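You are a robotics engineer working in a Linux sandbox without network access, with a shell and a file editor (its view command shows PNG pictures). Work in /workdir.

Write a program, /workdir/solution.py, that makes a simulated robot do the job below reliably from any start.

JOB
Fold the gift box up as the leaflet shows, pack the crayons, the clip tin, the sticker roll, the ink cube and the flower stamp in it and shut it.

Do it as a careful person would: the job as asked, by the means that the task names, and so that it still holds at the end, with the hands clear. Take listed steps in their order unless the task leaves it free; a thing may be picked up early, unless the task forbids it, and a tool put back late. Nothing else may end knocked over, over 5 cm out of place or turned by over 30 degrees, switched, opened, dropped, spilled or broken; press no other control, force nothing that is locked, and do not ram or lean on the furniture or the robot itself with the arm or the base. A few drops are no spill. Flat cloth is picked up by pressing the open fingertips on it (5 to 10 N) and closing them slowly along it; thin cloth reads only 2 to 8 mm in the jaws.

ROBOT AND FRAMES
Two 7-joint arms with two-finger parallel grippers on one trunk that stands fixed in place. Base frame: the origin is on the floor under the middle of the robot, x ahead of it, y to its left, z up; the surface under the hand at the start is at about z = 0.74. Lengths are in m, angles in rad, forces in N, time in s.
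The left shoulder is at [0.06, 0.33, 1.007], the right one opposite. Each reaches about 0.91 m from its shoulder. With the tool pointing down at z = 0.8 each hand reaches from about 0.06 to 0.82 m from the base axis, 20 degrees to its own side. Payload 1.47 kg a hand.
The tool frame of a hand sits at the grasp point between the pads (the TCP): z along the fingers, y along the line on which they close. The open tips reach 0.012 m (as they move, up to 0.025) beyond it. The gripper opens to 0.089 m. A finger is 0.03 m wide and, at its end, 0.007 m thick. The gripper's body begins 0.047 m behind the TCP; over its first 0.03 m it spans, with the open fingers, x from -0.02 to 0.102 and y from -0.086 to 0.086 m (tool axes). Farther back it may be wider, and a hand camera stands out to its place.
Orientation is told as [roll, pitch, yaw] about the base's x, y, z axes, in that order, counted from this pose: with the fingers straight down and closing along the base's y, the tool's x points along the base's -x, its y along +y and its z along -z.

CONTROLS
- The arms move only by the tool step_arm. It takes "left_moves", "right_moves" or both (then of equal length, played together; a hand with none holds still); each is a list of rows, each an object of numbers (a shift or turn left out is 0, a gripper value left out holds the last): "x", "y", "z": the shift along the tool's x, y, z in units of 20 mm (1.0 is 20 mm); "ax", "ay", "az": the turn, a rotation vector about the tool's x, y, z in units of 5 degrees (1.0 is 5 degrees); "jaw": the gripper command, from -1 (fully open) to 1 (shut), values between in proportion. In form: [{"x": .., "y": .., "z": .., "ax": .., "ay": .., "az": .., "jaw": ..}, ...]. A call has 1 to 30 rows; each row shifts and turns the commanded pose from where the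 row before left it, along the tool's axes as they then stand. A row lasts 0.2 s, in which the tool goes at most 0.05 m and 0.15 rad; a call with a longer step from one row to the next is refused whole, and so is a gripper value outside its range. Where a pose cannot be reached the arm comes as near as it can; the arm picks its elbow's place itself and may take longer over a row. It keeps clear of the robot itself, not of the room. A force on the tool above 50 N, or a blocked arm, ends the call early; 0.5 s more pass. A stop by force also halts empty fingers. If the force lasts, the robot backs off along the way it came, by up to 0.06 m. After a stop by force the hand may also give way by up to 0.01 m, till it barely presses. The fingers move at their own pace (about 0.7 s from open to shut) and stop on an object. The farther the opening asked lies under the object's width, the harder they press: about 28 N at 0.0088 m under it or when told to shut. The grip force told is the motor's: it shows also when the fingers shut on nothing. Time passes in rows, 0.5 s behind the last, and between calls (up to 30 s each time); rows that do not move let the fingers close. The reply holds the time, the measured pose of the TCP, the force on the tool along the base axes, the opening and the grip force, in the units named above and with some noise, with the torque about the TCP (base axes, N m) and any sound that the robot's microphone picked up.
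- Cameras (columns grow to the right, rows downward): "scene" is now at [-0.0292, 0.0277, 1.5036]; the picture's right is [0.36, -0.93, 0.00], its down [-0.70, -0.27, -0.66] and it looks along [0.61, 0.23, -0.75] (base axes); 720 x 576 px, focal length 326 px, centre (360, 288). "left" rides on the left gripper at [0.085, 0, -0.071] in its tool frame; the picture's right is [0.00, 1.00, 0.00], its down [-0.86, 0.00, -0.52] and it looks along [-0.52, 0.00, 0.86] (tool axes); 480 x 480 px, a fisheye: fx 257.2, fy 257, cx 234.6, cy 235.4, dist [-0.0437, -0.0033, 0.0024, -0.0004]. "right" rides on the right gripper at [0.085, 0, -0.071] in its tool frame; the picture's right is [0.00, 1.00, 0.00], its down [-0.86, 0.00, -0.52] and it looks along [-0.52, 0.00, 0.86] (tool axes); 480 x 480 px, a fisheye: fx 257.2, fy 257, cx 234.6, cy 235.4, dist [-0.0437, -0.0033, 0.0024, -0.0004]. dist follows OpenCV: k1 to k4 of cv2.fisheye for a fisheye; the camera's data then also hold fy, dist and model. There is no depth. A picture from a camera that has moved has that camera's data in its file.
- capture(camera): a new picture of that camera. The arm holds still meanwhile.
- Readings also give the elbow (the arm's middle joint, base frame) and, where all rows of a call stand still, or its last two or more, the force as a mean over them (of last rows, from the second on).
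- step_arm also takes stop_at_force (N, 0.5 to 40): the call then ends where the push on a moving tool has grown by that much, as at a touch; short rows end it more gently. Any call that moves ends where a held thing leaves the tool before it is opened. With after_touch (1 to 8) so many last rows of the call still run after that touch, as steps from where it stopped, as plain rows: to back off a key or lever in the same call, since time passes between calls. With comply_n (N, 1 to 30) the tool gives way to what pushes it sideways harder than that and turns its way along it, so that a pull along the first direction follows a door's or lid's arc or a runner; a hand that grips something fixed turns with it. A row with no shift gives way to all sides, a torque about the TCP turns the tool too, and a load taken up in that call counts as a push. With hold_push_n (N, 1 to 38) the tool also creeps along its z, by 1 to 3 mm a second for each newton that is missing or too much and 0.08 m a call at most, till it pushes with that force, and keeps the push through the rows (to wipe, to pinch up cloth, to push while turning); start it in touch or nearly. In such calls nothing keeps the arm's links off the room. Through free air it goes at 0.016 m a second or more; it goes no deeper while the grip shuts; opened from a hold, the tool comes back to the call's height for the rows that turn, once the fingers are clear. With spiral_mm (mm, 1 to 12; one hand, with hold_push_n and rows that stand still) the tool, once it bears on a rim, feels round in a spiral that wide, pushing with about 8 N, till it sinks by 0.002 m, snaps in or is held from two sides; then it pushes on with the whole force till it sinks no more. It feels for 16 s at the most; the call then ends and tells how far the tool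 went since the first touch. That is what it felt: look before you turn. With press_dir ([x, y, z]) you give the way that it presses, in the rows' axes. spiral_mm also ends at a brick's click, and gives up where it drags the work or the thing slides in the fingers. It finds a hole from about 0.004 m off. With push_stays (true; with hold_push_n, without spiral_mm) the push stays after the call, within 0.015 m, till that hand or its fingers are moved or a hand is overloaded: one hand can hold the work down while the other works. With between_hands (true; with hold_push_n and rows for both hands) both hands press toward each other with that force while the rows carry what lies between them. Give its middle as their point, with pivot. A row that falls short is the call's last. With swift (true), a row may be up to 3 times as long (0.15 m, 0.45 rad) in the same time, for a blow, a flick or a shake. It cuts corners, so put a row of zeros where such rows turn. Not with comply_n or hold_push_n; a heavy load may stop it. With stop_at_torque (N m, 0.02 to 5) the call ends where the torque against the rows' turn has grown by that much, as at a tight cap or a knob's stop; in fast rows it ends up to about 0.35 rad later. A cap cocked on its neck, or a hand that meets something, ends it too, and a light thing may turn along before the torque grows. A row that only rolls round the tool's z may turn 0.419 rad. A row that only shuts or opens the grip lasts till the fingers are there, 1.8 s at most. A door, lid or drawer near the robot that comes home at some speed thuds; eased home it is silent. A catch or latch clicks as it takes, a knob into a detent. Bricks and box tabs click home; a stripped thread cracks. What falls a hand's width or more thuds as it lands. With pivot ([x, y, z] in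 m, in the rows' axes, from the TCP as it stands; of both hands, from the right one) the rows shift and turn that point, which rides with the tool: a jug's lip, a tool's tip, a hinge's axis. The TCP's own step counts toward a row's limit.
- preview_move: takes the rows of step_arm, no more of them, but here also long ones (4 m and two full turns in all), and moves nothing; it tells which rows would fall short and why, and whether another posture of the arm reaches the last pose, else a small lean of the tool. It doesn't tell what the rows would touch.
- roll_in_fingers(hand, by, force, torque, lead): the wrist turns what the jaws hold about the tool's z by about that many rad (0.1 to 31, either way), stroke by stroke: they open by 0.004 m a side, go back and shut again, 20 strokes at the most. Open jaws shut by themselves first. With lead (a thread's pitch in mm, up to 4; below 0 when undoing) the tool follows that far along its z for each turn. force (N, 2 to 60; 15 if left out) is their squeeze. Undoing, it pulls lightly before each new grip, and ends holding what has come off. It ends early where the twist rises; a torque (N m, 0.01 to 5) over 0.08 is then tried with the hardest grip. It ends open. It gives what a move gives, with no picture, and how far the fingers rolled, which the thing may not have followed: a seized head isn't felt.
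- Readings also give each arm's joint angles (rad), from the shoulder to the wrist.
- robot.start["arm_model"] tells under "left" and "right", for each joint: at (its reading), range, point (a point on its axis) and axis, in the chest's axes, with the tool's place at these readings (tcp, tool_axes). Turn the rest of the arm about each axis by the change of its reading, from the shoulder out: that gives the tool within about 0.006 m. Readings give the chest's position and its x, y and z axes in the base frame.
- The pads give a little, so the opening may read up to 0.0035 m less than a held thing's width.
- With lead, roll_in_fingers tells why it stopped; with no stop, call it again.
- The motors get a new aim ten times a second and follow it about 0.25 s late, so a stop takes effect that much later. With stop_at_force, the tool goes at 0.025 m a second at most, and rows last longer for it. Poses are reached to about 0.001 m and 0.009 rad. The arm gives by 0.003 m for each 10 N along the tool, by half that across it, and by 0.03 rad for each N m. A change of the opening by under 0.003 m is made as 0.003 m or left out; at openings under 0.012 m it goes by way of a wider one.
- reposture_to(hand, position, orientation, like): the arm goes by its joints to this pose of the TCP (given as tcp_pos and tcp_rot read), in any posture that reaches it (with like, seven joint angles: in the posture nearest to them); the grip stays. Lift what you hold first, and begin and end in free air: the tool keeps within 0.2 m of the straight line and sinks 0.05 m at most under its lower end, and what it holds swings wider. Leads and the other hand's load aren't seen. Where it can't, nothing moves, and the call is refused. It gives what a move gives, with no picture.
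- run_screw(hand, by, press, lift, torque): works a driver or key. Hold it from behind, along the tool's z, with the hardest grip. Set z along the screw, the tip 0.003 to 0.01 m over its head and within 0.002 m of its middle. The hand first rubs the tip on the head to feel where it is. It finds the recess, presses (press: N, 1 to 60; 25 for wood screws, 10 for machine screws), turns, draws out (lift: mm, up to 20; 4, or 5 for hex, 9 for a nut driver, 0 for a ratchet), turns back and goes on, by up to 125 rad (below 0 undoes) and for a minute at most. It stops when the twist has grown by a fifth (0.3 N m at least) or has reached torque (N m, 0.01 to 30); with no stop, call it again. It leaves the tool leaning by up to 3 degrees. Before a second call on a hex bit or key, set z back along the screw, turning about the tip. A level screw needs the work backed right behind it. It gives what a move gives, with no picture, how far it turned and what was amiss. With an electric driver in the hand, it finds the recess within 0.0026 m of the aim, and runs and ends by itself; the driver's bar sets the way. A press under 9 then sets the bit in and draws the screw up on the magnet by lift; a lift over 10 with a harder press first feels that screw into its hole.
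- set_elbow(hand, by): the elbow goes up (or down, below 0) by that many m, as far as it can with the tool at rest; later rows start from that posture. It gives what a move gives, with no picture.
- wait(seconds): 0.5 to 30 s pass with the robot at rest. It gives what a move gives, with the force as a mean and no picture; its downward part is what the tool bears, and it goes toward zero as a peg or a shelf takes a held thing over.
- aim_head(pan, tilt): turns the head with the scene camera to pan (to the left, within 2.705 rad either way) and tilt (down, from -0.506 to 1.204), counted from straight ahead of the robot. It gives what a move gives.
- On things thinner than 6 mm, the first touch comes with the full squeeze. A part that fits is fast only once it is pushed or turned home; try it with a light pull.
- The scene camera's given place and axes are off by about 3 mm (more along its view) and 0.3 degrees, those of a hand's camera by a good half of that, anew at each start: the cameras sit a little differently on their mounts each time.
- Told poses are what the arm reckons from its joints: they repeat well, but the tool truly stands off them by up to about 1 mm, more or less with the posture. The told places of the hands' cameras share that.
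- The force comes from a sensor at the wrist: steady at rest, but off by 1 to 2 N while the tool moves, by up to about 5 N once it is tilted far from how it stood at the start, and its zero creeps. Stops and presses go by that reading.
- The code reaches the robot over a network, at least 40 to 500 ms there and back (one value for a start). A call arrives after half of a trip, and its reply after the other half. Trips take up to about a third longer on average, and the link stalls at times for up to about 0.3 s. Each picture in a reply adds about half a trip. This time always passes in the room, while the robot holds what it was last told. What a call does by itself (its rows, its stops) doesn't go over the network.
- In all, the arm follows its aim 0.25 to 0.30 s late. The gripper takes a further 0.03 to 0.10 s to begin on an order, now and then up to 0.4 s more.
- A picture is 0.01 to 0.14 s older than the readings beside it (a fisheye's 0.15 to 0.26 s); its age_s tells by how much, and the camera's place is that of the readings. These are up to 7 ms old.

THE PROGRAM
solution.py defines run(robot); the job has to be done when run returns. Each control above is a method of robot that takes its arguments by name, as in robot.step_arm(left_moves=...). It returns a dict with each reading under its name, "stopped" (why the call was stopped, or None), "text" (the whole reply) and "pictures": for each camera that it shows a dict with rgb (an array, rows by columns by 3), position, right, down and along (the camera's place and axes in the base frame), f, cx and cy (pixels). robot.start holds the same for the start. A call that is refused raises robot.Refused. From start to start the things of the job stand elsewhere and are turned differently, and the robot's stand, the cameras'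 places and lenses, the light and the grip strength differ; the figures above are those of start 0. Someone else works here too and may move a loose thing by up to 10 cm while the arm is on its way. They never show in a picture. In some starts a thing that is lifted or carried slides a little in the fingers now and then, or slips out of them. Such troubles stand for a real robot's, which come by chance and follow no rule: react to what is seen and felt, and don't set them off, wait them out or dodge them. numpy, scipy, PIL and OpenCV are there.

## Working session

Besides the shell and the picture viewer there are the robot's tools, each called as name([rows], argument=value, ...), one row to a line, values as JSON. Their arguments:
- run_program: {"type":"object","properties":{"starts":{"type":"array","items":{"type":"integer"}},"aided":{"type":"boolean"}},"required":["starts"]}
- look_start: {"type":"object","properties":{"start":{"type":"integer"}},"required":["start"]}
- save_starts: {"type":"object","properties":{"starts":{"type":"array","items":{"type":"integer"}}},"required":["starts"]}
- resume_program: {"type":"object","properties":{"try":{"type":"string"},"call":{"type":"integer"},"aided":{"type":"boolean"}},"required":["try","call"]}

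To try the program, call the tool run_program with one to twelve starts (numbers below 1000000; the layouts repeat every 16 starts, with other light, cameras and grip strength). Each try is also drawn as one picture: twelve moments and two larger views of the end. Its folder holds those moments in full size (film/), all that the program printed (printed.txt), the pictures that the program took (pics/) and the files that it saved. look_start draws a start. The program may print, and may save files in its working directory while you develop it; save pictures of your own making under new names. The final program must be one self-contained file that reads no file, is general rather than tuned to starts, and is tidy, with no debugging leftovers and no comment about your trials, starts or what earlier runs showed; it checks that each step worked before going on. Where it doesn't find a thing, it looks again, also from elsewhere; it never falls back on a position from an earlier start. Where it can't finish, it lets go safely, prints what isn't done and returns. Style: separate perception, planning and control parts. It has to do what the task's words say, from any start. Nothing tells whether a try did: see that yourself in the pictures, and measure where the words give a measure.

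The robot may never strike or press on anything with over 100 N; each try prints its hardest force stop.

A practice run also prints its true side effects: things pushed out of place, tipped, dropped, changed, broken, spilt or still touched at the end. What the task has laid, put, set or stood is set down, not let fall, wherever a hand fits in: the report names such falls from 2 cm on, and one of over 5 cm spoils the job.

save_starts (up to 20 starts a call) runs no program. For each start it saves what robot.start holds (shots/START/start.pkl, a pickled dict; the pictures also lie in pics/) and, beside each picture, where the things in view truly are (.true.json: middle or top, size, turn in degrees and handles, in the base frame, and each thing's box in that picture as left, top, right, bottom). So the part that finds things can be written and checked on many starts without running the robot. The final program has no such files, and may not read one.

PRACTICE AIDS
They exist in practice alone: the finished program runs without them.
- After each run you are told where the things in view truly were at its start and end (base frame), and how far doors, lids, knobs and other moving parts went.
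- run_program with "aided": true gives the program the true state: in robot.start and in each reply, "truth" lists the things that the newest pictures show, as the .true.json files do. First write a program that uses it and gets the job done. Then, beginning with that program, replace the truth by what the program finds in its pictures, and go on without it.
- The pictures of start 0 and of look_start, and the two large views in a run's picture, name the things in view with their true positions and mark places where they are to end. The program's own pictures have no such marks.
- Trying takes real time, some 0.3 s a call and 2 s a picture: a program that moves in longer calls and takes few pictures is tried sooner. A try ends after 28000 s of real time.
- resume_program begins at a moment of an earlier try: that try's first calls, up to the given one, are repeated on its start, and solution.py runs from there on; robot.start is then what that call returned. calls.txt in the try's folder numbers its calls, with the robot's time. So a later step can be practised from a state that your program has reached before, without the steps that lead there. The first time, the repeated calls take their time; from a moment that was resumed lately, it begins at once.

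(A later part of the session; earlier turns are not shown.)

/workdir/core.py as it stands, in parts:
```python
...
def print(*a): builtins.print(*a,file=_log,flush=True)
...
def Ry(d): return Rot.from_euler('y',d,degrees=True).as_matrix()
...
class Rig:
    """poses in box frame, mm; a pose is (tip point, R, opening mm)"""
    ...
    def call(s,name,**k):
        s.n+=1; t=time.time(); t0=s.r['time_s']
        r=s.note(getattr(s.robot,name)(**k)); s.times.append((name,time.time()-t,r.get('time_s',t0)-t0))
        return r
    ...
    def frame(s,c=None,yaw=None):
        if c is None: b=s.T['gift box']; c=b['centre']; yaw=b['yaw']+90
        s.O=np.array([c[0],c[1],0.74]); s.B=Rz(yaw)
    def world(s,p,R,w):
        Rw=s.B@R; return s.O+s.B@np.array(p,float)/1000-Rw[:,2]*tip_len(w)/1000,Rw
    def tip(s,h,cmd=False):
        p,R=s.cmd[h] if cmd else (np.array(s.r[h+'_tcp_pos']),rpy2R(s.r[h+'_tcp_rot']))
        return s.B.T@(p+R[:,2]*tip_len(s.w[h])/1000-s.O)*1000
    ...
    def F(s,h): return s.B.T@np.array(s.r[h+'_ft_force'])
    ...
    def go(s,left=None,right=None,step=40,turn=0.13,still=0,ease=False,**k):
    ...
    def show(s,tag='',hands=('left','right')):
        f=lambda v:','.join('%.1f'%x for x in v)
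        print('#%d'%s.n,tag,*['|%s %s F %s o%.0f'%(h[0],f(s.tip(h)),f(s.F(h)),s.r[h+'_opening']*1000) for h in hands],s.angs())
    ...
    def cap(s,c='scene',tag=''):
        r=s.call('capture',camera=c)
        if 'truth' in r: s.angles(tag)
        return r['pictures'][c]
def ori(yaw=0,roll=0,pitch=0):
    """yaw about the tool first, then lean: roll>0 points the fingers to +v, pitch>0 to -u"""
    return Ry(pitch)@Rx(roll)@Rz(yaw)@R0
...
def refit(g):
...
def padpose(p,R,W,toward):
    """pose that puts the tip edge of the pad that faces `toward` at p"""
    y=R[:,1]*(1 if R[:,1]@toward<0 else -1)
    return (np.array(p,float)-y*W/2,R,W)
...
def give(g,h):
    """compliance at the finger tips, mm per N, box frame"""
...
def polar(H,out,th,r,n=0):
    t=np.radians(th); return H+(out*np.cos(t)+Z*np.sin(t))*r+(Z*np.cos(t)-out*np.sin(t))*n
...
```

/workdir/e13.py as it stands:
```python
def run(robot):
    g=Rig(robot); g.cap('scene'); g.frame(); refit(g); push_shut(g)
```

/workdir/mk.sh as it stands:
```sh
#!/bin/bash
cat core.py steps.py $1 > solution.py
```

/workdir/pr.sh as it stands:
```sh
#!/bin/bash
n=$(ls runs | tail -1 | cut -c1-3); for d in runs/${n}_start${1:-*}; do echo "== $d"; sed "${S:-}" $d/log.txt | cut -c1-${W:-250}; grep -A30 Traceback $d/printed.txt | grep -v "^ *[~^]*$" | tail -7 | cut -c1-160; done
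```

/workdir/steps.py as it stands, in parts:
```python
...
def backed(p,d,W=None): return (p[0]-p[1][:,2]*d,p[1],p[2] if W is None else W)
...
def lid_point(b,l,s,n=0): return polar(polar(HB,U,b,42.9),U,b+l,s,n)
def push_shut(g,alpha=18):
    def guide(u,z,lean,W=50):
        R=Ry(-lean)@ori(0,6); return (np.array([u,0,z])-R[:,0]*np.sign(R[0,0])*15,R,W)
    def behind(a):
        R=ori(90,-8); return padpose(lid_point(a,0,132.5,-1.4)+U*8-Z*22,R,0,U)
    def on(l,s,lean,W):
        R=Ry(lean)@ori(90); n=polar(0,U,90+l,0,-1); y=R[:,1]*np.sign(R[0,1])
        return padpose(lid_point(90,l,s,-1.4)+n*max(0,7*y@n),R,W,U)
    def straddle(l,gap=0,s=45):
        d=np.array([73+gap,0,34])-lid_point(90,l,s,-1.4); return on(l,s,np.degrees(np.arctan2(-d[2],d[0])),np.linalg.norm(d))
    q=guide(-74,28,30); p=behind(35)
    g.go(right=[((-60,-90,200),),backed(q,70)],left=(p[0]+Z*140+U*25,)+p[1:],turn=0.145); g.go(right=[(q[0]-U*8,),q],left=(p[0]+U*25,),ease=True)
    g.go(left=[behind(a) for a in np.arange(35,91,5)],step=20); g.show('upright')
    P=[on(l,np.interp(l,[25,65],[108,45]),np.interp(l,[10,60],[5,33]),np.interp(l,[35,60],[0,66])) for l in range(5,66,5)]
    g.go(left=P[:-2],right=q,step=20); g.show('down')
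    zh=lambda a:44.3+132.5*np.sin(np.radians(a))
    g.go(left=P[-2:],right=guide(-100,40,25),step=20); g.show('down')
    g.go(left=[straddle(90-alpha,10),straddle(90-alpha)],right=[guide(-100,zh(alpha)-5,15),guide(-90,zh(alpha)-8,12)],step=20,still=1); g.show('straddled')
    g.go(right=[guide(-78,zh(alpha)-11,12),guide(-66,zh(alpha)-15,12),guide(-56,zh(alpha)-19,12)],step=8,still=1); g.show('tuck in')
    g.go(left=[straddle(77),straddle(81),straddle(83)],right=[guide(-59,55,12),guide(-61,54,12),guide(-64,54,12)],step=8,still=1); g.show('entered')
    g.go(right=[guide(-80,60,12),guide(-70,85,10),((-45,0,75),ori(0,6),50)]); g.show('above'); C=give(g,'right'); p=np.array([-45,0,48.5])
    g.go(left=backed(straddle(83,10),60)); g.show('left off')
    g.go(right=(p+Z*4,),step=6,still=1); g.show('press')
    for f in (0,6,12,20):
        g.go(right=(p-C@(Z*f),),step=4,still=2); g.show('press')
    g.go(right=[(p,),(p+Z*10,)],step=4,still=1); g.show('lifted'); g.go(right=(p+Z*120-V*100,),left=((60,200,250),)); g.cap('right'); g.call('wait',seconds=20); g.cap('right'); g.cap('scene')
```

View /workdir/runs/039_start13/film.png

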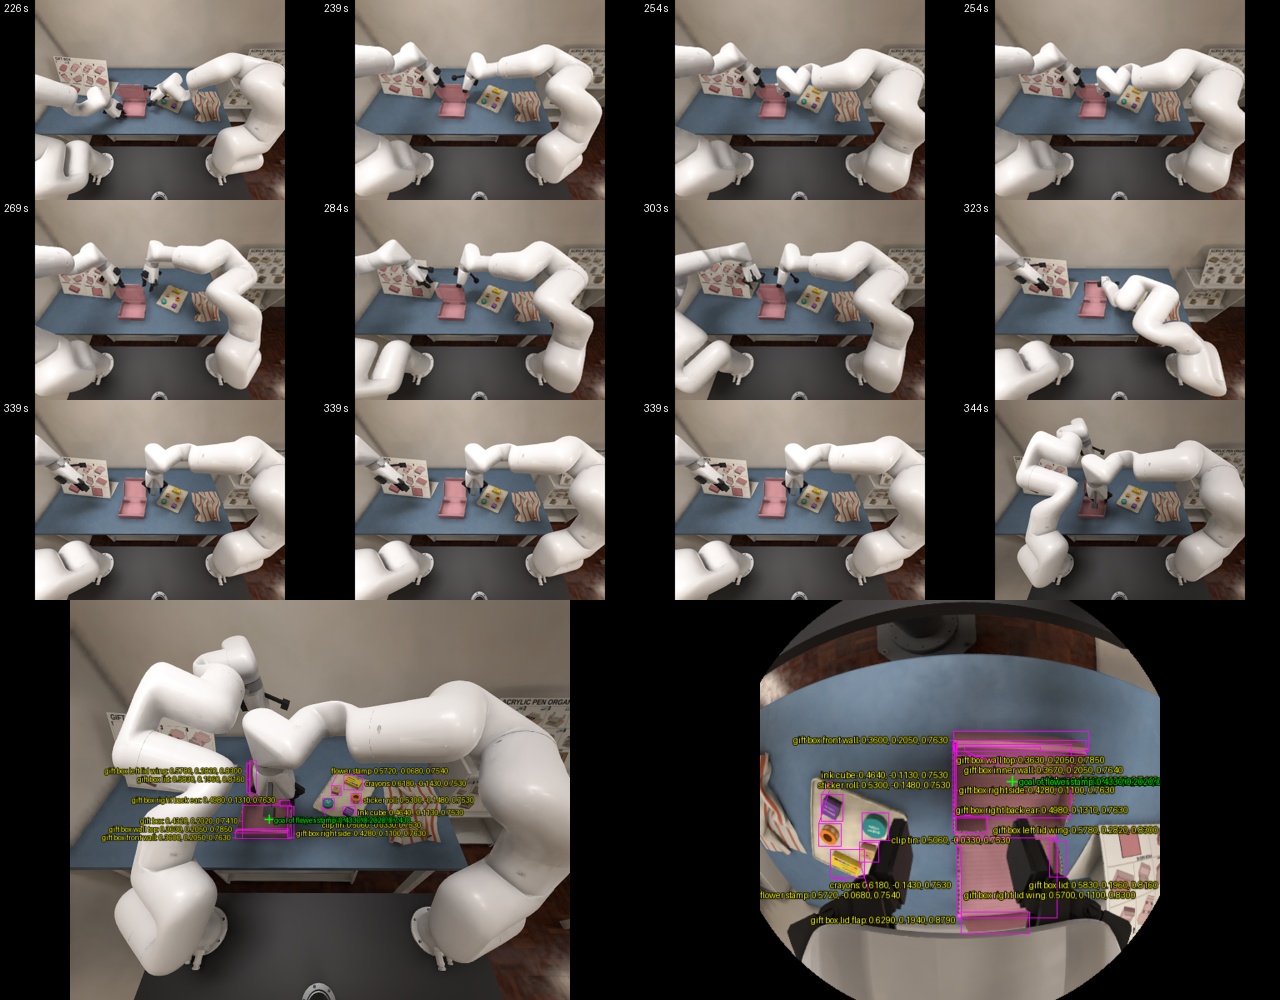

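```bash
cd /workdir; cat >> core.py <<'EOF'
def can(g,h,pose):
    p,R=g.world(*pose); pc,Rc=g.cmd[h]
    row=dict(zip(('x','y','z','ax','ay','az'),map(float,np.r_[Rc.T@(p-pc)/0.02,np.degrees(Rot.from_matrix(Rc.T@R).as_rotvec())/5].round(6))))
    return g.robot.preview_move(**{h+'_moves':[row]})['text']
EOF
cat > e14.py <<'EOF'
def run(robot):
    g=Rig(robot); g.cap('scene'); g.frame(); refit(g)
    def guide(u,z,lean,roll,W=0,yaw=0):
        R=Ry(-lean)@ori(yaw,roll); return (np.array([u,0,z])-R[:,0]*np.sign(R[0,0])*15,R,W)
    def behind(a,roll=-8):
        R=ori(90,roll); return padpose(lid_point(a,0,132.5,-1.4)+U*8-Z*22,R,0,U)
    p=behind(35)
    g.go(right=[((-60,-120,200),ori(0,25),0)],left=(p[0]+Z*140+U*25,)+p[1:],turn=0.145); g.go(left=(p[0]+U*25,))
    print(g.r['left_elbow'],g.r['right_elbow'])
    for k in range(2):
        for lean in (10,20,30):
            for roll in (6,15,25,35):
                print(lean,roll,can(g,'right',guide(-74,28,lean,roll))[:200].replace('\n',' '))
        r=g.call('set_elbow',hand='left',by=0.15); print(r['left_elbow'],r['text'][:200])
EOF
./mk.sh e14.py
```

```text
(no output)
```

resume_program(try="038_start13", call=119, aided=true)

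```text
start 13: the program ran to its end; ended at 361 s after 29 calls; force stops 0; side effects: none; picture: runs/040_start13/film.png
truly, at the start (base frame, m): gift box middle [0.464, 0.218, 0.741], turned -97.0 degrees; crayons middle [0.618, -0.143, 0.753], turned -122.0 degrees; gift box inside top [0.466, 0.218, 0.743], turned -97.0 degrees; clip tin middle [0.506, -0.033, 0.753], turned -108.0 degrees; sticker roll middle [0.53, -0.148, 0.753], turned -118.0 degrees; ink cube middle [0.464, -0.113, 0.753], turned -124.0 degrees; flower stamp middle [0.572, -0.068, 0.754], turned -110.0 degrees; gift box front wall middle [0.372, 0.229, 0.741], turned to -0.0 degrees (shut 90.0, open 0.0); gift box left side middle [0.477, 0.331, 0.741], turned to 0.0 degrees (shut 90.0, open 0.0); gift box wall top middle [0.347, 0.232, 0.741], turned to -0.0 degrees (shut 90.0, open 0.0); gift box back wall middle [0.557, 0.208, 0.741], turned to -0.0 degrees (shut 90.0, open 0.0); gift box inner wall middle [0.323, 0.234, 0.741], turned to 0.0 degrees (shut 90.0, open 0.0); gift box left front ear middle [0.382, 0.341, 0.741], turned to -0.0 degrees (shut 90.0, open 0.0); gift box right side middle [0.451, 0.106, 0.741], turned to 0.0 degrees (shut 90.0, open 0.0); gift box left back ear middle [0.569, 0.32, 0.741], turned to 0.0 degrees (shut 90.0, open 0.0); gift box right front ear middle [0.357, 0.117, 0.741], turned to -0.0 degrees (shut 90.0, open 0.0)
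truly, at the end (base frame, m): gift box middle [0.431, 0.202, 0.741], turned -92.0 degrees; crayons middle [0.618, -0.143, 0.753], turned -122.0 degrees; gift box inside top [0.432, 0.202, 0.743], turned -92.0 degrees; clip tin middle [0.506, -0.033, 0.753], turned -108.0 degrees; sticker roll middle [0.53, -0.148, 0.753], turned -118.0 degrees; ink cube middle [0.464, -0.113, 0.753], turned -124.0 degrees; flower stamp middle [0.572, -0.068, 0.754], turned -110.0 degrees; gift box lid flap middle [0.628, 0.194, 0.879], turned to 55.5 degrees (shut 90.0, open 0.0); gift box lid middle [0.582, 0.196, 0.816], turned to 0.6 degrees (shut 90.0, open 0.0); gift box left lid wing middle [0.577, 0.282, 0.83], turned to 92.8 degrees (shut 90.0, open 0.0); gift box right lid wing middle [0.569, 0.11, 0.83], turned to 92.5 degrees (shut 90.0, open 0.0); gift box back wall middle [0.518, 0.198, 0.756], turned to 42.8 degrees (shut 90.0, open 0.0); gift box left back ear middle [0.502, 0.266, 0.763], turned to 89.3 degrees (shut 90.0, open 0.0); gift box right back ear middle [0.498, 0.131, 0.763], turned to 86.5 degrees (shut 90.0, open 0.0); gift box right side middle [0.427, 0.11, 0.763], turned to 88.7 degrees (shut 90.0, open 0.0); gift box wall top middle [0.362, 0.205, 0.785], turned to 82.0 degrees (shut 90.0, open 0.0)
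truly, parts that move: gift box front wall turns from 90 (shut) to 0 (open) degrees: -0 at the start, -0 to 89.4 on the way, 89.4 at the end; gift box left side turns from 90 (shut) to 0 (open) degrees: 0 at the start, 0 to 0 on the way, 0 at the end; gift box wall top turns from 90 (shut) to 0 (open) degrees: -0 at the start, -0 to 82 on the way, 82 at the end; gift box back wall turns from 90 (shut) to 0 (open) degrees: -0 at the start, -0 to 42.8 on the way, 42.8 at the end; gift box inner wall turns from 90 (shut) to 0 (open) degrees: 0 at the start, 0 to 96.9 on the way, 96.9 at the end; gift box left front ear turns from 90 (shut) to 0 (open) degrees: -0 at the start, -0 to -0 on the way, -0 at the end; gift box right side turns from 90 (shut) to 0 (open) degrees: 0 at the start, 0 to 88.7 on the way, 88.7 at the end; gift box left back ear turns from 90 (shut) to 0 (open) degrees: 0 at the start, 0 to 89.3 on the way, 89.3 at the end
```

```bash
cd /workdir; W=220 ./pr.sh
```

```text
== runs/040_start13
#1  | B=43 F=89 I=97 SR=89 T=82 eRB=86 lid flap=56 wR=92 box 432,202,1 y-2 t0
[0.2681, 0.1989, 1.1751] [0.069, -0.296, 1.3031]
10 6 every row is in reach
10 15 every row is in reach
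10 25 every row is in reach
10 35 every row is in reach
20 6 every row is in reach
20 15 every row is in reach
20 25 every row is in reach
20 35 every row is in reach
30 6 every row is in reach
30 15 every row is in reach
30 25 every row is in reach
30 35 every row is in reach
[0.2751, 0.259, 1.2] time_s: 353.1
left_tcp_pos: [0.6815, 0.196, 0.8433]
left_tcp_rot: [-0.004, 0.138, 1.527]
left_ft_force: [0.2, 0.3, 0.1]
left_moment: [-0.03, 0.03, -0.01]
left_opening: 0.0
left_gripper_force: 21.9
lef
10 6 every row is in reach
10 15 every row is in reach
10 25 every row is in reach
10 35 every row is in reach
20 6 every row is in reach
20 15 every row is in reach
20 25 every row is in reach
20 35 every row is in reach
30 6 every row is in reach
30 15 every row is in reach
30 25 every row is in reach
30 35 every row is in reach
[0.2751, 0.259, 1.2] time_s: 361.1
left_tcp_pos: [0.6814, 0.1962, 0.8431]
left_tcp_rot: [-0.004, 0.14, 1.529]
left_ft_force: [0.2, 0.2, -0.2]
left_moment: [-0.04, 0.03, 0.0]
left_opening: 0.0
left_gripper_force: 21.4
left
```

```bash
cd /workdir; python3 - <<'EOF'
s=open('steps.py').read()
s=s.replace("""    def guide(u,z,lean,W=50):
        R=Ry(-lean)@ori(0,6);""","""    def guide(u,z,lean,W=30):
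        R=Ry(-lean)@ori(0,18);""")
s=s.replace("""    g.go(right=[((-60,-90,200),),backed(q,70)],left=(p[0]+Z*140+U*25,)+p[1:],turn=0.145); g.go(right=[(q[0]-U*8,),q],left=(p[0]+U*25,),ease=True)
""","""    g.go(right=[((-60,-90,200),),backed(q,70)],turn=0.145); g.go(right=[(q[0]-U*8,),q],ease=True)
    g.go(left=(p[0]+Z*140+U*25,)+p[1:],turn=0.145); g.go(left=(p[0]+U*25,)); print(g.r['left_elbow']); g.call('set_elbow',hand='left',by=0.15); print(g.r['left_elbow'])
""")
s=s.replace("((-45,0,75),ori(0,6),50)","((-45,0,75),ori(0,18),0)")
open('steps.py','w').write(s)
EOF
./mk.sh e13.py
```

```text
(no output)
```

resume_program(try="038_start13", call=119, aided=true)

```text
start 13: the program ran to its end; ended at 411 s after 25 calls; force stops 0; side effects: none; picture: runs/041_start13/film.png
truly, at the start (base frame, m): gift box middle [0.464, 0.218, 0.741], turned -97.0 degrees; crayons middle [0.618, -0.143, 0.753], turned -122.0 degrees; gift box inside top [0.466, 0.218, 0.743], turned -97.0 degrees; clip tin middle [0.506, -0.033, 0.753], turned -108.0 degrees; sticker roll middle [0.53, -0.148, 0.753], turned -118.0 degrees; ink cube middle [0.464, -0.113, 0.753], turned -124.0 degrees; flower stamp middle [0.572, -0.068, 0.754], turned -110.0 degrees; gift box front wall middle [0.372, 0.229, 0.741], turned to -0.0 degrees (shut 90.0, open 0.0); gift box left side middle [0.477, 0.331, 0.741], turned to 0.0 degrees (shut 90.0, open 0.0); gift box wall top middle [0.347, 0.232, 0.741], turned to -0.0 degrees (shut 90.0, open 0.0); gift box back wall middle [0.557, 0.208, 0.741], turned to -0.0 degrees (shut 90.0, open 0.0); gift box inner wall middle [0.323, 0.234, 0.741], turned to 0.0 degrees (shut 90.0, open 0.0); gift box left front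 ear middle [0.382, 0.341, 0.741], turned to -0.0 degrees (shut 90.0, open 0.0); gift box right side middle [0.451, 0.106, 0.741], turned to 0.0 degrees (shut 90.0, open 0.0); gift box left back ear middle [0.569, 0.32, 0.741], turned to 0.0 degrees (shut 90.0, open 0.0); gift box right front ear middle [0.357, 0.117, 0.741], turned to -0.0 degrees (shut 90.0, open 0.0)
truly, at the end (base frame, m): gift box middle [0.414, 0.197, 0.741], turned -91.0 degrees; crayons middle [0.618, -0.143, 0.753], turned -122.0 degrees; gift box inside top [0.416, 0.197, 0.743], turned -91.0 degrees; clip tin middle [0.506, -0.033, 0.753], turned -108.0 degrees; sticker roll middle [0.53, -0.148, 0.753], turned -118.0 degrees; ink cube middle [0.464, -0.113, 0.753], turned -124.0 degrees; flower stamp middle [0.572, -0.068, 0.754], turned -110.0 degrees; gift box right lid wing middle [0.48, 0.11, 0.839], turned to 92.2 degrees (shut 90.0, open 0.0); gift box lid flap middle [0.479, 0.196, 0.921], turned to -3.3 degrees (shut 90.0, open 0.0); gift box right side middle [0.413, 0.105, 0.763], turned to 89.0 degrees (shut 90.0, open 0.0); gift box lid middle [0.497, 0.196, 0.84], turned to 52.8 degrees (shut 90.0, open 0.0); gift box wall top middle [0.346, 0.198, 0.785], turned to 82.5 degrees (shut 90.0, open 0.0); gift box inner wall middle [0.349, 0.197, 0.764], turned to 96.5 degrees (shut 90.0, open 0.0); gift box right back ear middle [0.483, 0.128, 0.763], turned to 87.0 degrees (shut 90.0, open 0.0); gift box front wall middle [0.342, 0.198, 0.763], turned to 89.4 degrees (shut 90.0, open 0.0); gift box left lid wing middle [0.482, 0.282, 0.839], turned to 92.7 degrees (shut 90.0, open 0.0)
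truly, parts that move: gift box front wall turns from 90 (shut) to 0 (open) degrees: -0 at the start, -0 to 89.4 on the way, 89.4 at the end; gift box left side turns from 90 (shut) to 0 (open) degrees: 0 at the start, 0 to 89.4 on the way, 89.4 at the end; gift box wall top turns from 90 (shut) to 0 (open) degrees: -0 at the start, -0 to 82.5 on the way, 82.5 at the end; gift box back wall turns from 90 (shut) to 0 (open) degrees: -0 at the start, -0 to 90.6 on the way, 87.8 at the end; gift box inner wall turns from 90 (shut) to 0 (open) degrees: 0 at the start, 0 to 96.9 on the way, 96.5 at the end; gift box left front ear turns from 90 (shut) to 0 (open) degrees: -0 at the start, -0 to -0 on the way, -0 at the end; gift box right side turns from 90 (shut) to 0 (open) degrees: 0 at the start, 0 to 89 on the way, 89 at the end; gift box left back ear turns from 90 (shut) to 0 (open) degrees: 0 at the start, 0 to 90.1 on the way, 89.9 at the end
```

```bash
cd /workdir; S='s/ e[LR][BF]=[0-9]*//g; s/ [FIT]=[0-9]*//g; s/ S[LR]=[0-9]*//g' ./pr.sh
```

```text
== runs/041_start13
#1  | B=43 lid flap=56 wR=92 box 432,202,1 y-2 t0
[0.2681, 0.198, 1.174]
[0.2738, 0.2571, 1.1997]
#7 upright |l 81.8,0.9,154.8 F 0.6,0.1,0.1 o0 |r -88.0,-1.4,20.7 F 0.1,0.4,0.0 o30 | Lid=6 lid flap=56 wL=93 wR=92 box 1,-0,4 y-1 t2
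#8 down |l 46.6,1.5,67.9 F 0.2,-0.1,1.9 o53 |r -88.0,-1.4,20.7 F 0.1,0.4,0.1 o30 | B=91 Lid=54 lid flap=55 wR=92 box 0,2,1 y0 t0
#9 down |l 59.3,0.7,47.6 F -0.4,0.2,3.2 o66 |r -114.6,-1.7,33.8 F 0.6,0.7,-0.3 o30 | B=91 Lid=60 lid flap=55 wR=92 box -4,2,1 y0 t0
#10 straddled |l 51.6,0.7,47.9 F -0.0,0.5,2.1 o50 |r -105.5,-1.3,74.3 F 0.6,0.3,-0.1 o30 | B=91 Lid=65 lid flap=55 wR=92 box -8,2,1 y0 t0
#11 tuck in |l 53.3,0.5,50.1 F 1.8,1.2,5.6 o51 |r -74.0,-0.8,62.8 F -2.9,1.8,-0.4 o30 | B=88 Lid=64 lid flap=107 wR=92 box -8,2,1 y0 t0
#12 entered |l 53.7,0.5,48.5 F 1.7,-1.5,11.2 o49 |r -79.2,-1.0,51.7 F -0.1,1.0,2.8 o30 | B=85 Lid=76 lid flap=100 wR=92 box -8,2,1 y0 t0
#13 above |l 50.5,1.3,43.2 F -0.8,0.3,2.7 o48 |r -45.6,-1.7,75.5 F 0.3,0.4,0.2 o0 | B=90 Lid=79 lid flap=60 wR=92 box -8,3,1 y0 t0
#14 left off |l 72.9,1.4,99.9 F -0.3,-0.0,-0.4 o59 |r -45.9,-1.4,75.9 F 0.2,0.5,0.7 o0 | B=90 Lid=76 lid flap=60 wL=93 wR=92 box -10,2,1 y0 t0
#15 press |l 73.0,1.1,100.2 F -0.4,0.1,-0.1 o59 |r -46.1,-1.1,55.4 F -0.5,-1.3,4.5 o0 | B=90 Lid=85 lid flap=38 wL=93 wR=92 box -10,2,1 y0 t0
#16 press |l 73.0,1.1,100.2 F -0.5,0.2,-0.1 o59 |r -46.1,-0.9,52.6 F -0.8,-2.1,7.0 o0 | B=90 Lid=86 lid flap=27 wL=93 wR=92 box -10,2,1 y0 t0
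#17 press |l 73.0,1.1,100.2 F -0.4,0.1,-0.1 o59 |r -45.6,-0.5,50.3 F -0.7,-0.0,8.8 o0 | B=90 Lid=88 lid flap=11 wL=93 wR=92 box -10,2,1 y0 t0
#18 press |l 72.9,1.1,100.3 F -0.5,0.1,0.0 o59 |r -45.5,-0.4,49.8 F -1.5,0.2,14.0 o0 | B=90 Lid=88 lid flap=9 wL=93 wR=92 box -10,2,1 y0 t0
#19 press |l 72.9,1.1,100.3 F -0.3,0.2,0.0 o59 |r -45.4,-0.6,47.0 F -0.0,5.6,15.2 o0 | B=89 Lid=90 lid flap=-31 wL=93 wR=92 box -10,2,1 y0 t0
#20 lifted |l 73.1,1.1,100.2 F -0.5,0.2,-0.2 o59 |r -45.8,-1.0,59.2 F 0.6,0.5,0.4 o0 | B=88 Lid=87 lid flap=-6 wL=93 wR=92 box -10,1,1 y0 t0
#22  | Lid=53 lid flap=-3 wL=93 wR=92 box -17,-6,1 y-1 t0
#24  | Lid=53 lid flap=-3 wL=93 wR=92 box -17,-6,1 y-1 t0
#25  | Lid=53 lid flap=-3 wL=93 wR=92 box -17,-6,1 y-1 t0
```

```bash
cd /workdir; cat > e15.py <<'EOF'
def run(robot):
    g=Rig(robot); g.frame((0.432,0.202),-2); g.cap('scene'); g.frame(); refit(g); g.show('start')
    def guide(u,z,lean,W=30):
        R=Ry(-lean)@ori(0,18); return (np.array([u,0,z])-R[:,0]*np.sign(R[0,0])*15,R,W)
    def on(l,s,lean,W):
        R=Ry(lean)@ori(90); n=polar(0,U,90+l,0,-1); y=R[:,1]*np.sign(R[0,1])
        return padpose(lid_point(90,l,s,-1.4)+n*max(0,7*y@n),R,W,U)
    def straddle(l,gap=0,s=60):
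        d=np.array([73+gap,0,34])-lid_point(90,l,s,-1.4); return on(l,s,np.degrees(np.arctan2(-d[2],d[0])),np.linalg.norm(d))
    for l,u,z in ((76,-58,57),(79,-59,55),(82,-61,54),(85,-63,54),(88,-68,54)):
        g.go(left=straddle(l),right=guide(u,z,12),step=8,still=1); g.show('in')
    g.go(right=[guide(-80,60,12),guide(-70,85,10),((-45,0,75),ori(0,18),0)]); g.show('above'); C=give(g,'right'); p=np.array([-45,0,52.5])
    g.go(right=(p+Z*4,),step=6,still=1); g.show('press')
    g.go(left=backed(straddle(83,10),60)); g.show('left off')
    for f in (0,6,12,20):
        g.go(right=(p-C@(Z*f),),step=4,still=2); g.show('press')
    g.go(right=[(p,),(p+Z*10,)],step=4,still=1); g.show('lifted'); g.go(right=(p+Z*120-V*100,),left=((60,200,250),)); g.cap('right'); g.call('wait',seconds=20); g.cap('right'); g.cap('scene')
EOF
./mk.sh e15.py
```

```text
(no output)
```

resume_program(try="041_start13", call=11, aided=true)

```text
start 13: the program ran to its end; ended at 80 s after 19 calls; force stops 0; side effects: none; picture: runs/042_start13/film.png
truly, at the start (base frame, m): gift box middle [0.464, 0.218, 0.741], turned -97.0 degrees; crayons middle [0.618, -0.143, 0.753], turned -122.0 degrees; gift box inside top [0.466, 0.218, 0.743], turned -97.0 degrees; clip tin middle [0.506, -0.033, 0.753], turned -108.0 degrees; sticker roll middle [0.53, -0.148, 0.753], turned -118.0 degrees; ink cube middle [0.464, -0.113, 0.753], turned -124.0 degrees; flower stamp middle [0.572, -0.068, 0.754], turned -110.0 degrees; gift box front wall middle [0.372, 0.229, 0.741], turned to -0.0 degrees (shut 90.0, open 0.0); gift box left side middle [0.477, 0.331, 0.741], turned to 0.0 degrees (shut 90.0, open 0.0); gift box wall top middle [0.347, 0.232, 0.741], turned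 to -0.0 degrees (shut 90.0, open 0.0); gift box back wall middle [0.557, 0.208, 0.741], turned to -0.0 degrees (shut 90.0, open 0.0); gift box inner wall middle [0.323, 0.234, 0.741], turned to 0.0 degrees (shut 90.0, open 0.0); gift box left front ear middle [0.382, 0.341, 0.741], turned to -0.0 degrees (shut 90.0, open 0.0); gift box right side middle [0.451, 0.106, 0.741], turned to 0.0 degrees (shut 90.0, open 0.0); gift box left back ear middle [0.569, 0.32, 0.741], turned to 0.0 degrees (shut 90.0, open 0.0); gift box right front ear middle [0.357, 0.117, 0.741], turned to -0.0 degrees (shut 90.0, open 0.0)
truly, at the end (base frame, m): gift box middle [0.442, 0.18, 0.742], turned -100.0 degrees; crayons middle [0.618, -0.143, 0.753], turned -122.0 degrees; gift box inside top [0.444, 0.179, 0.743], turned -100.0 degrees; clip tin middle [0.506, -0.033, 0.753], turned -108.0 degrees; sticker roll middle [0.53, -0.148, 0.753], turned -118.0 degrees; ink cube middle [0.464, -0.113, 0.753], turned -124.0 degrees; flower stamp middle [0.572, -0.068, 0.754], turned -110.0 degrees; gift box right side middle [0.424, 0.068, 0.742], turned to 1.4 degrees (shut 90.0, open 0.0); gift box right front ear middle [0.33, 0.084, 0.742], turned to 0.6 degrees (shut 90.0, open 0.0); gift box front wall middle [0.35, 0.195, 0.742], turned to 0.2 degrees (shut 90.0, open 0.0); gift box wall top middle [0.326, 0.199, 0.742], turned to -0.0 degrees (shut 90.0, open 0.0); gift box inner wall middle [0.302, 0.203, 0.742], turned to -0.0 degrees (shut 90.0, open 0.0); gift box right back ear middle [0.515, 0.053, 0.742], turned to 0.7 degrees (shut 90.0, open 0.0); gift box back wall middle [0.534, 0.164, 0.742], turned to -0.0 degrees (shut 90.0, open 0.0); gift box left side middle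 [0.461, 0.291, 0.742], turned to 0.0 degrees (shut 90.0, open 0.0); gift box left front ear middle [0.367, 0.307, 0.742], turned to 0.0 degrees (shut 90.0, open 0.0)
truly, parts that move: gift box front wall turns from 90 (shut) to 0 (open) degrees: -0 at the start, -0 to 0.2 on the way, 0.2 at the end; gift box left side turns from 90 (shut) to 0 (open) degrees: 0 at the start, 0 to 0.1 on the way, 0 at the end; gift box wall top turns from 90 (shut) to 0 (open) degrees: -0 at the start, -0 to -0 on the way, -0 at the end; gift box back wall turns from 90 (shut) to 0 (open) degrees: -0 at the start, -0 to -0 on the way, -0 at the end; gift box inner wall turns from 90 (shut) to 0 (open) degrees: 0 at the start, 0 to 0 on the way, -0 at the end; gift box left front ear turns from 90 (shut) to 0 (open) degrees: -0 at the start, -0 to -0 on the way, 0 at the end; gift box right side turns from 90 (shut) to 0 (open) degrees: 0 at the start, -0.1 to 1.4 on the way, 1.4 at the end; gift box left back ear turns from 90 (shut) to 0 (open) degrees: 0 at the start, 0 to 0.1 on the way, 0.1 at the end
```

```bash
cd /workdir; S='s/ e[LR][BF]=[0-9]*//g; s/ [FIT]=[0-9]*//g; s/ S[LR]=[0-9]*//g' ./pr.sh; tail -32 runs/041_start13/calls.txt | cut -c1-100
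```

```text
== runs/042_start13
#1  |  box 22,16,1 y-6 t0
#1 start |l 0.0,149.5,0.5 F -0.5,7.4,1.9 o0 |r -0.4,-116.8,3.2 F 1.0,0.6,17.3 o0 |  box -0,-0,1 y-6 t0
#2 in |l 42.4,-5.0,46.6 F 0.2,0.2,-0.5 o65 |r -76.3,-3.7,40.2 F 0.3,0.3,-0.1 o30 |  box -9,-38,2 y-10 t0
#3 in |l 42.8,-4.9,44.9 F -0.1,-0.3,0.2 o65 |r -77.5,-4.2,37.9 F 0.3,0.3,-0.1 o30 |  box -9,-38,2 y-10 t0
#4 in |l 41.6,-4.8,43.6 F -0.2,-0.2,-0.4 o65 |r -79.3,-4.3,36.9 F 0.4,0.3,-0.1 o30 |  box -9,-38,2 y-10 t0
#5 in |l 42.1,-4.8,42.1 F 0.0,-0.1,-0.1 o65 |r -81.3,-4.4,36.8 F 0.2,0.3,-0.1 o30 |  box -9,-38,2 y-10 t0
#6 in |l 41.5,-4.3,40.6 F 0.2,0.0,-0.2 o62 |r -86.7,-4.5,36.7 F 0.3,0.3,0.0 o30 |  box -9,-38,2 y-10 t0
#7 above |l 41.4,-4.3,40.5 F 0.1,0.0,-0.2 o62 |r -48.3,-3.4,61.4 F -0.2,-0.0,0.0 o0 |  box -9,-38,2 y-10 t0
#8 press |l 41.3,-4.3,40.5 F -0.0,0.1,-0.2 o62 |r -48.8,-3.3,42.1 F 0.1,0.2,0.3 o0 |  box -9,-38,2 y-10 t0
#9 left off |l 62.1,-4.2,100.5 F 0.0,-0.1,-0.6 o73 |r -48.8,-3.3,42.2 F 0.1,0.2,0.2 o0 |  box -9,-38,2 y-10 t0
#10 press |l 62.4,-4.4,100.6 F -0.1,-0.4,-0.4 o73 |r -48.9,-3.7,38.4 F 0.1,0.2,0.3 o0 |  box -9,-38,2 y-10 t0
#11 press |l 62.4,-4.4,100.6 F -0.1,-0.2,-0.2 o73 |r -50.2,-5.2,33.3 F 0.2,0.2,0.2 o0 |  box -9,-38,2 y-10 t0
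#12 press |l 62.4,-4.4,100.6 F -0.2,-0.3,-0.4 o73 |r -51.1,-6.7,29.1 F 0.2,0.3,0.3 o0 |  box -9,-38,2 y-10 t0
#13 press |l 62.4,-4.4,100.6 F -0.3,-0.3,-0.2 o73 |r -53.3,-9.5,22.5 F 0.3,0.3,0.0 o0 |  box -9,-38,2 y-10 t0
#14 lifted |l 62.4,-4.4,100.6 F -0.2,-0.4,-0.4 o73 |r -48.4,-3.5,48.9 F 0.1,0.3,0.1 o0 |  box -9,-38,2 y-10 t0
#16  |  box -9,-38,2 y-10 t0
#18  |  box -9,-38,2 y-10 t0
#19  |  box -9,-38,2 y-10 t0
113 318.7 s capture
114 323.0 s step_arm
115 327.0 s step_arm
116 327.5 s capture
117 334.8 s step_arm
118 337.9 s step_arm
119 338.5 s capture
120 339.4 s capture
121 342.3 s step_arm
122 344.8 s step_arm
123 348.7 s step_arm
124 350.5 s step_arm
125 352.4 s set_elbow
126 356.8 s step_arm
127 360.3 s step_arm
128 362.0 s step_arm
129 364.1 s step_arm
130 366.6 s step_arm
131 368.9 s step_arm
132 371.0 s step_arm
133 372.5 s step_arm
134 374.6 s step_arm
135 376.3 s step_arm
136 378.2 s step_arm
137 380.2 s step_arm
138 382.0 s step_arm
139 384.9 s step_arm
140 387.4 s step_arm
141 387.9 s capture
142 409.2 s wait
143 409.7 s capture
144 410.5 s capture
```

resume_program(try="041_start13", call=130, aided=true)

```text
start 13: the program ran to its end; ended at 420 s after 20 calls; force stops 0; side effects: none; picture: runs/043_start13/film.png
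truly, at the start (base frame, m): gift box middle [0.464, 0.218, 0.741], turned -97.0 degrees; crayons middle [0.618, -0.143, 0.753], turned -122.0 degrees; gift box inside top [0.466, 0.218, 0.743], turned -97.0 degrees; clip tin middle [0.506, -0.033, 0.753], turned -108.0 degrees; sticker roll middle [0.53, -0.148, 0.753], turned -118.0 degrees; ink cube middle [0.464, -0.113, 0.753], turned -124.0 degrees; flower stamp middle [0.572, -0.068, 0.754], turned -110.0 degrees; gift box front wall middle [0.372, 0.229, 0.741], turned to -0.0 degrees (shut 90.0, open 0.0); gift box left side middle [0.477, 0.331, 0.741], turned to 0.0 degrees (shut 90.0, open 0.0); gift box wall top middle [0.347, 0.232, 0.741], turned to -0.0 degrees (shut 90.0, open 0.0); gift box back wall middle [0.557, 0.208, 0.741], turned to -0.0 degrees (shut 90.0, open 0.0); gift box inner wall middle [0.323, 0.234, 0.741], turned to 0.0 degrees (shut 90.0, open 0.0); gift box left front ear middle [0.382, 0.341, 0.741], turned to -0.0 degrees (shut 90.0, open 0.0); gift box right side middle [0.451, 0.106, 0.741], turned to 0.0 degrees (shut 90.0, open 0.0); gift box left back ear middle [0.569, 0.32, 0.741], turned to 0.0 degrees (shut 90.0, open 0.0); gift box right front ear middle [0.357, 0.117, 0.741], turned to -0.0 degrees (shut 90.0, open 0.0)
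truly, at the end (base frame, m): gift box middle [0.44, 0.229, 0.741], turned -20.0 degrees; crayons middle [0.618, -0.143, 0.753], turned -122.0 degrees; gift box inside top [0.44, 0.23, 0.743], turned -20.0 degrees; clip tin middle [0.506, -0.033, 0.753], turned -108.0 degrees; sticker roll middle [0.53, -0.148, 0.753], turned -118.0 degrees; ink cube middle [0.464, -0.113, 0.753], turned -124.0 degrees; flower stamp middle [0.572, -0.068, 0.754], turned -110.0 degrees; gift box lid flap middle [0.462, 0.29, 0.912], turned to 66.3 degrees (shut 90.0, open 0.0); gift box wall top middle [0.417, 0.164, 0.785], turned to 82.1 degrees (shut 90.0, open 0.0); gift box front wall middle [0.416, 0.161, 0.763], turned to 89.4 degrees (shut 90.0, open 0.0); gift box inner wall middle [0.418, 0.168, 0.764], turned to 96.9 degrees (shut 90.0, open 0.0); gift box lid middle [0.47, 0.313, 0.841], turned to 46.2 degrees (shut 90.0, open 0.0); gift box left lid wing middle [0.383, 0.327, 0.842], turned to 91.1 degrees (shut 90.0, open 0.0); gift box right lid wing middle [0.546, 0.269, 0.842], turned to 90.5 degrees (shut 90.0, open 0.0); gift box left side middle [0.353, 0.26, 0.763], turned to 89.3 degrees (shut 90.0, open 0.0); gift box right side middle [0.526, 0.198, 0.763], turned to 88.7 degrees (shut 90.0, open 0.0)
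truly, parts that move: gift box front wall turns from 90 (shut) to 0 (open) degrees: -0 at the start, -0 to 89.4 on the way, 89.4 at the end; gift box left side turns from 90 (shut) to 0 (open) degrees: 0 at the start, 0 to 89.4 on the way, 89.3 at the end; gift box wall top turns from 90 (shut) to 0 (open) degrees: -0 at the start, -0 to 82.1 on the way, 82.1 at the end; gift box back wall turns from 90 (shut) to 0 (open) degrees: -0 at the start, -0 to 90.6 on the way, 62.4 at the end; gift box inner wall turns from 90 (shut) to 0 (open) degrees: 0 at the start, 0 to 96.9 on the way, 96.9 at the end; gift box left front ear turns from 90 (shut) to 0 (open) degrees: -0 at the start, -0 to -0 on the way, -0 at the end; gift box right side turns from 90 (shut) to 0 (open) degrees: 0 at the start, 0 to 88.7 on the way, 88.7 at the end; gift box left back ear turns from 90 (shut) to 0 (open) degrees: 0 at the start, 0 to 90.1 on the way, 89.1 at the end
```

```bash
cd /workdir; S='s/ e[LR][BF]=[0-9]*//g; s/ [FIT]=[0-9]*//g; s/ S[LR]=[0-9]*//g' ./pr.sh
```

```text
== runs/043_start13
#1  | B=88 Lid=64 lid flap=107 wR=92 box -8,2,1 y0 t0
#1 start |l 61.2,-3.6,50.4 F 1.8,1.1,5.6 o51 |r -66.0,0.9,62.8 F -2.8,1.9,-0.4 o30 | B=88 Lid=64 lid flap=107 wR=92 box 0,0,1 y0 t0
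#2 in |l 43.3,-1.1,45.1 F 2.0,-2.7,4.2 o67 |r -71.0,-0.3,54.4 F -1.7,1.7,0.0 o30 | B=90 Lid=66 lid flap=106 wR=92 box -2,0,1 y0 t0
#3 in |l 43.4,-0.4,44.1 F 2.8,-1.6,2.7 o67 |r -71.8,-0.5,52.5 F -2.0,0.7,0.9 o30 | B=89 Lid=68 lid flap=104 wR=92 box -2,1,1 y0 t0
#4 in |l 43.3,-0.1,43.0 F 2.9,-1.4,3.8 o66 |r -73.7,-0.9,52.2 F -1.0,2.1,1.3 o30 | B=90 Lid=67 lid flap=101 wR=92 box -2,1,1 y0 t0
#5 in |l 43.4,0.3,41.8 F 2.9,0.3,5.4 o66 |r -75.5,-1.3,52.1 F -0.7,1.1,1.1 o30 | B=89 Lid=69 lid flap=98 wR=92 box -2,1,1 y0 t0
#6 in |l 43.0,0.1,40.3 F 2.7,0.5,5.4 o65 |r -80.7,-1.2,51.2 F -1.9,0.5,-0.7 o30 | B=90 Lid=68 lid flap=91 wR=92 box -2,1,1 y0 t0
#7 above |l 48.8,2.2,41.7 F 12.9,2.6,3.7 o65 |r -55.2,0.7,76.9 F -15.5,-2.1,3.0 o0 | B=83 Lid=68 lid flap=121 wR=92 box -2,3,2 y0 t1
#8 press |l 51.0,3.2,40.5 F 18.6,3.8,0.1 o66 |r -58.2,3.6,62.3 F -20.9,-4.1,9.0 o0 | B=85 Lid=78 lid flap=114 wR=90 box 0,5,9 y-1 t6
#9 left off |l 65.8,1.2,99.6 F 7.9,0.7,0.1 o75 |r -49.0,-0.2,56.6 F -7.7,-0.2,0.2 o0 | B=85 Lid=75 lid flap=87 wR=90 box 47,2,30 y0 t23
#10 press |l 65.8,1.3,99.5 F 7.6,0.8,0.1 o75 |r -48.8,-0.1,52.9 F -7.7,-0.1,0.2 o0 | B=85 Lid=77 lid flap=86 wR=90 box 47,3,30 y0 t23
#11 press |l 65.6,1.0,99.5 F 7.3,0.4,0.3 o75 |r -48.7,-1.5,48.7 F -7.1,0.7,0.2 o0 | B=85 Lid=78 lid flap=84 wR=90 box 47,2,30 y1 t23
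#12 press |l 65.6,0.9,99.6 F 7.4,0.2,0.3 o75 |r -48.1,-2.6,45.9 F -7.5,0.6,1.3 o0 | B=85 Lid=79 lid flap=83 wR=90 box 47,1,30 y1 t23
#13 press |l 65.5,0.8,99.8 F 7.2,-0.1,0.6 o75 |r -48.0,-2.9,44.4 F -8.2,2.4,6.7 o0 | B=85 Lid=79 lid flap=83 wR=90 box 47,1,30 y1 t24
#14 lifted |l 66.2,1.6,99.5 F 8.9,1.3,-0.5 o75 |r -48.9,0.3,63.4 F -8.6,-0.8,0.1 o0 | B=84 Lid=73 lid flap=90 wR=90 box 47,3,30 y0 t23
   stopped 15 stopped in row 3 (right hand): the held thing left the tool; the commanded pose is now the measured one
#17  | Lid=46 lid flap=66 wL=91 wR=90 box 16,25,1 y70 t0
#19  | Lid=46 lid flap=66 wL=91 wR=90 box 16,25,1 y70 t0
#20  | Lid=46 lid flap=66 wL=91 wR=90 box 16,25,1 y70 t0
```

View /workdir/runs/043_start13/film.png

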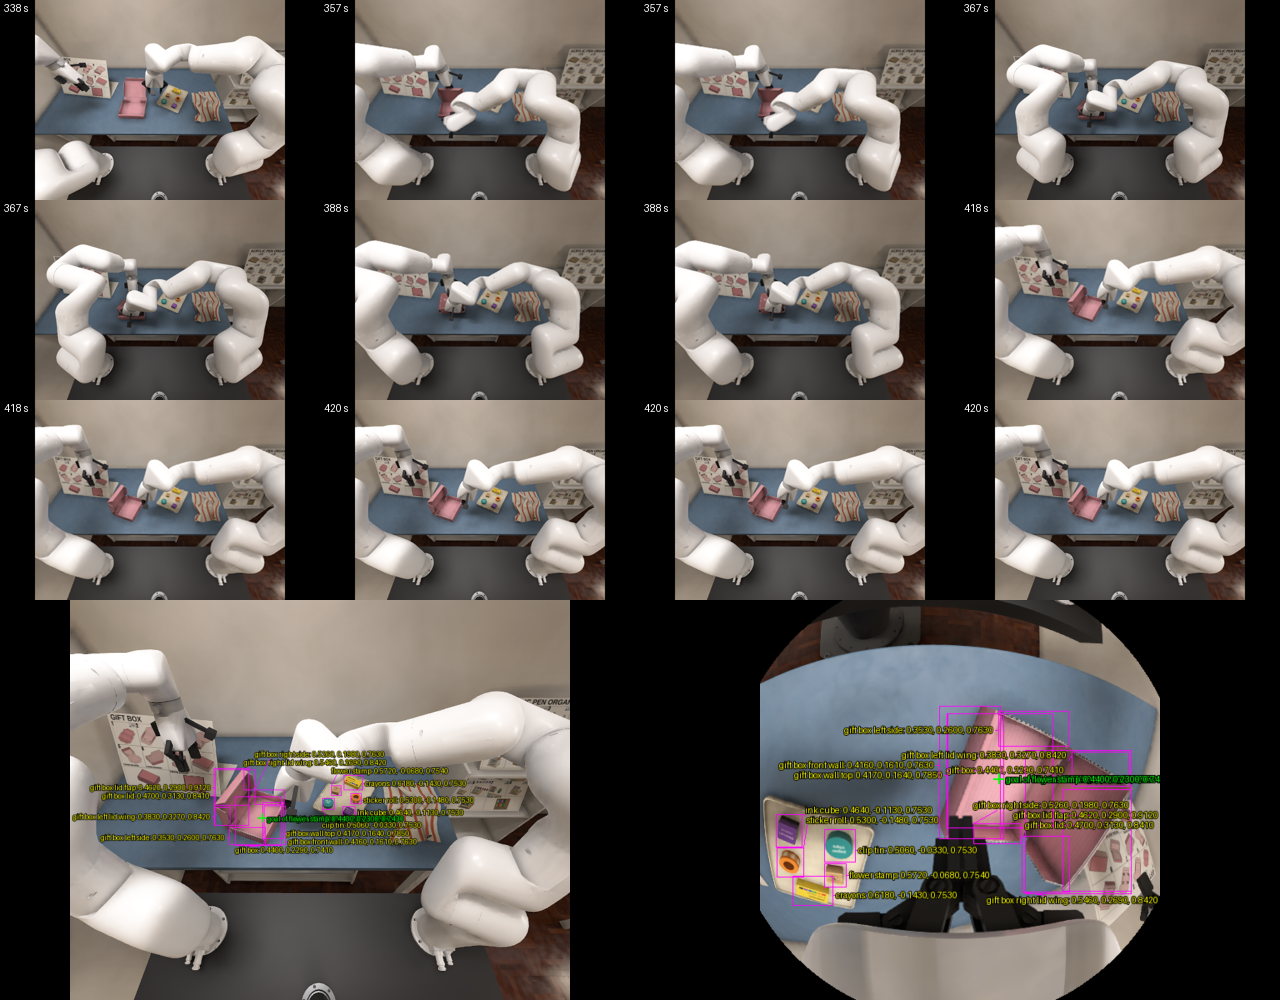

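```bash
cd /workdir; cat > e15.py <<'EOF'
def run(robot):
    g=Rig(robot); g.frame((0.432,0.202),-2); g.cap('scene'); g.frame(); refit(g); g.show('start')
    L=g.tip('left',1)-give(g,'left')@g.F('left'); Rr=g.tip('right',1)
    for dz,dr in ((1,1),(2,2),(3,2.5),(4,3),(5,3),(6,3)):
        g.go(left=(L-Z*dz,),right=(Rr+U*dr,),step=2,still=1); g.show('in')
    g.go(right=[(Rr-U*20,),(Rr-U*20+Z*40,),((-45,0,90),ori(0,18),0)]); g.show('above'); C=give(g,'right'); p=np.array([-45,0,52.5])
    g.go(right=(p+Z*4,),step=6,still=1); g.show('press')
    g.go(left=(L-g.R('left')[:,2]*60+U*10,)); g.show('left off')
    for f in (0,6,12,20):
        g.go(right=(p-C@(Z*f),),step=4,still=2); g.show('press')
    g.go(right=[(p,),(p+Z*10,)],step=4,still=1); g.show('lifted'); g.go(right=(p+Z*120,),left=((60,200,250),)); g.cap('right'); g.call('wait',seconds=20); g.cap('right'); g.cap('scene')
EOF
./mk.sh e15.py
```

```text
(no output)
```

resume_program(try="041_start13", call=131, aided=true)

```text
start 13: the program ran to its end; ended at 423 s after 20 calls; force stops 0; side effects: none; picture: runs/044_start13/film.png
truly, at the start (base frame, m): gift box middle [0.464, 0.218, 0.741], turned -97.0 degrees; crayons middle [0.618, -0.143, 0.753], turned -122.0 degrees; gift box inside top [0.466, 0.218, 0.743], turned -97.0 degrees; clip tin middle [0.506, -0.033, 0.753], turned -108.0 degrees; sticker roll middle [0.53, -0.148, 0.753], turned -118.0 degrees; ink cube middle [0.464, -0.113, 0.753], turned -124.0 degrees; flower stamp middle [0.572, -0.068, 0.754], turned -110.0 degrees; gift box front wall middle [0.372, 0.229, 0.741], turned to -0.0 degrees (shut 90.0, open 0.0); gift box left side middle [0.477, 0.331, 0.741], turned to 0.0 degrees (shut 90.0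, open 0.0); gift box wall top middle [0.347, 0.232, 0.741], turned to -0.0 degrees (shut 90.0, open 0.0); gift box back wall middle [0.557, 0.208, 0.741], turned to -0.0 degrees (shut 90.0, open 0.0); gift box inner wall middle [0.323, 0.234, 0.741], turned to 0.0 degrees (shut 90.0, open 0.0); gift box left front ear middle [0.382, 0.341, 0.741], turned to -0.0 degrees (shut 90.0, open 0.0); gift box right side middle [0.451, 0.106, 0.741], turned to 0.0 degrees (shut 90.0, open 0.0); gift box left back ear middle [0.569, 0.32, 0.741], turned to 0.0 degrees (shut 90.0, open 0.0); gift box right front ear middle [0.357, 0.117, 0.741], turned to -0.0 degrees (shut 90.0, open 0.0)
truly, at the end (base frame, m): gift box middle [0.427, 0.205, 0.741], turned -90.0 degrees; crayons middle [0.618, -0.143, 0.753], turned -122.0 degrees; gift box inside top [0.429, 0.205, 0.743], turned -90.0 degrees; clip tin middle [0.506, -0.033, 0.753], turned -108.0 degrees; sticker roll middle [0.53, -0.148, 0.753], turned -118.0 degrees; ink cube middle [0.464, -0.113, 0.753], turned -124.0 degrees; flower stamp middle [0.572, -0.068, 0.754], turned -110.0 degrees; gift box wall top middle [0.358, 0.204, 0.785], turned to 82.4 degrees (shut 90.0, open 0.0); gift box lid middle [0.434, 0.205, 0.781], turned to 95.0 degrees (shut 90.0, open 0.0); gift box inner wall middle [0.362, 0.204, 0.764], turned to 96.6 degrees (shut 90.0, open 0.0); gift box front wall middle [0.355, 0.204, 0.763], turned to 89.4 degrees (shut 90.0, open 0.0); gift box lid flap middle [0.367, 0.204, 0.761], turned to 84.7 degrees (shut 90.0, open 0.0); gift box right front ear middle [0.359, 0.14, 0.763], turned to 89.5 degrees (shut 90.0, open 0.0); gift box right lid wing middle [0.432, 0.118, 0.765], turned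 to 91.0 degrees (shut 90.0, open 0.0); gift box right side middle [0.427, 0.113, 0.763], turned to 89.7 degrees (shut 90.0, open 0.0); gift box left side middle [0.426, 0.296, 0.763], turned to 89.6 degrees (shut 90.0, open 0.0)
truly, parts that move: gift box front wall turns from 90 (shut) to 0 (open) degrees: -0 at the start, -0 to 89.4 on the way, 89.4 at the end; gift box left side turns from 90 (shut) to 0 (open) degrees: 0 at the start, 0 to 89.6 on the way, 89.6 at the end; gift box wall top turns from 90 (shut) to 0 (open) degrees: -0 at the start, -0 to 82.4 on the way, 82.4 at the end; gift box back wall turns from 90 (shut) to 0 (open) degrees: -0 at the start, -0 to 88.2 on the way, 87.8 at the end; gift box inner wall turns from 90 (shut) to 0 (open) degrees: 0 at the start, 0 to 96.9 on the way, 96.6 at the end; gift box left front ear turns from 90 (shut) to 0 (open) degrees: -0 at the start, -0 to -0 on the way, -0 at the end; gift box right side turns from 90 (shut) to 0 (open) degrees: 0 at the start, 0 to 89.7 on the way, 89.7 at the end; gift box left back ear turns from 90 (shut) to 0 (open) degrees: 0 at the start, 0 to 0 on the way, 0 at the end
```

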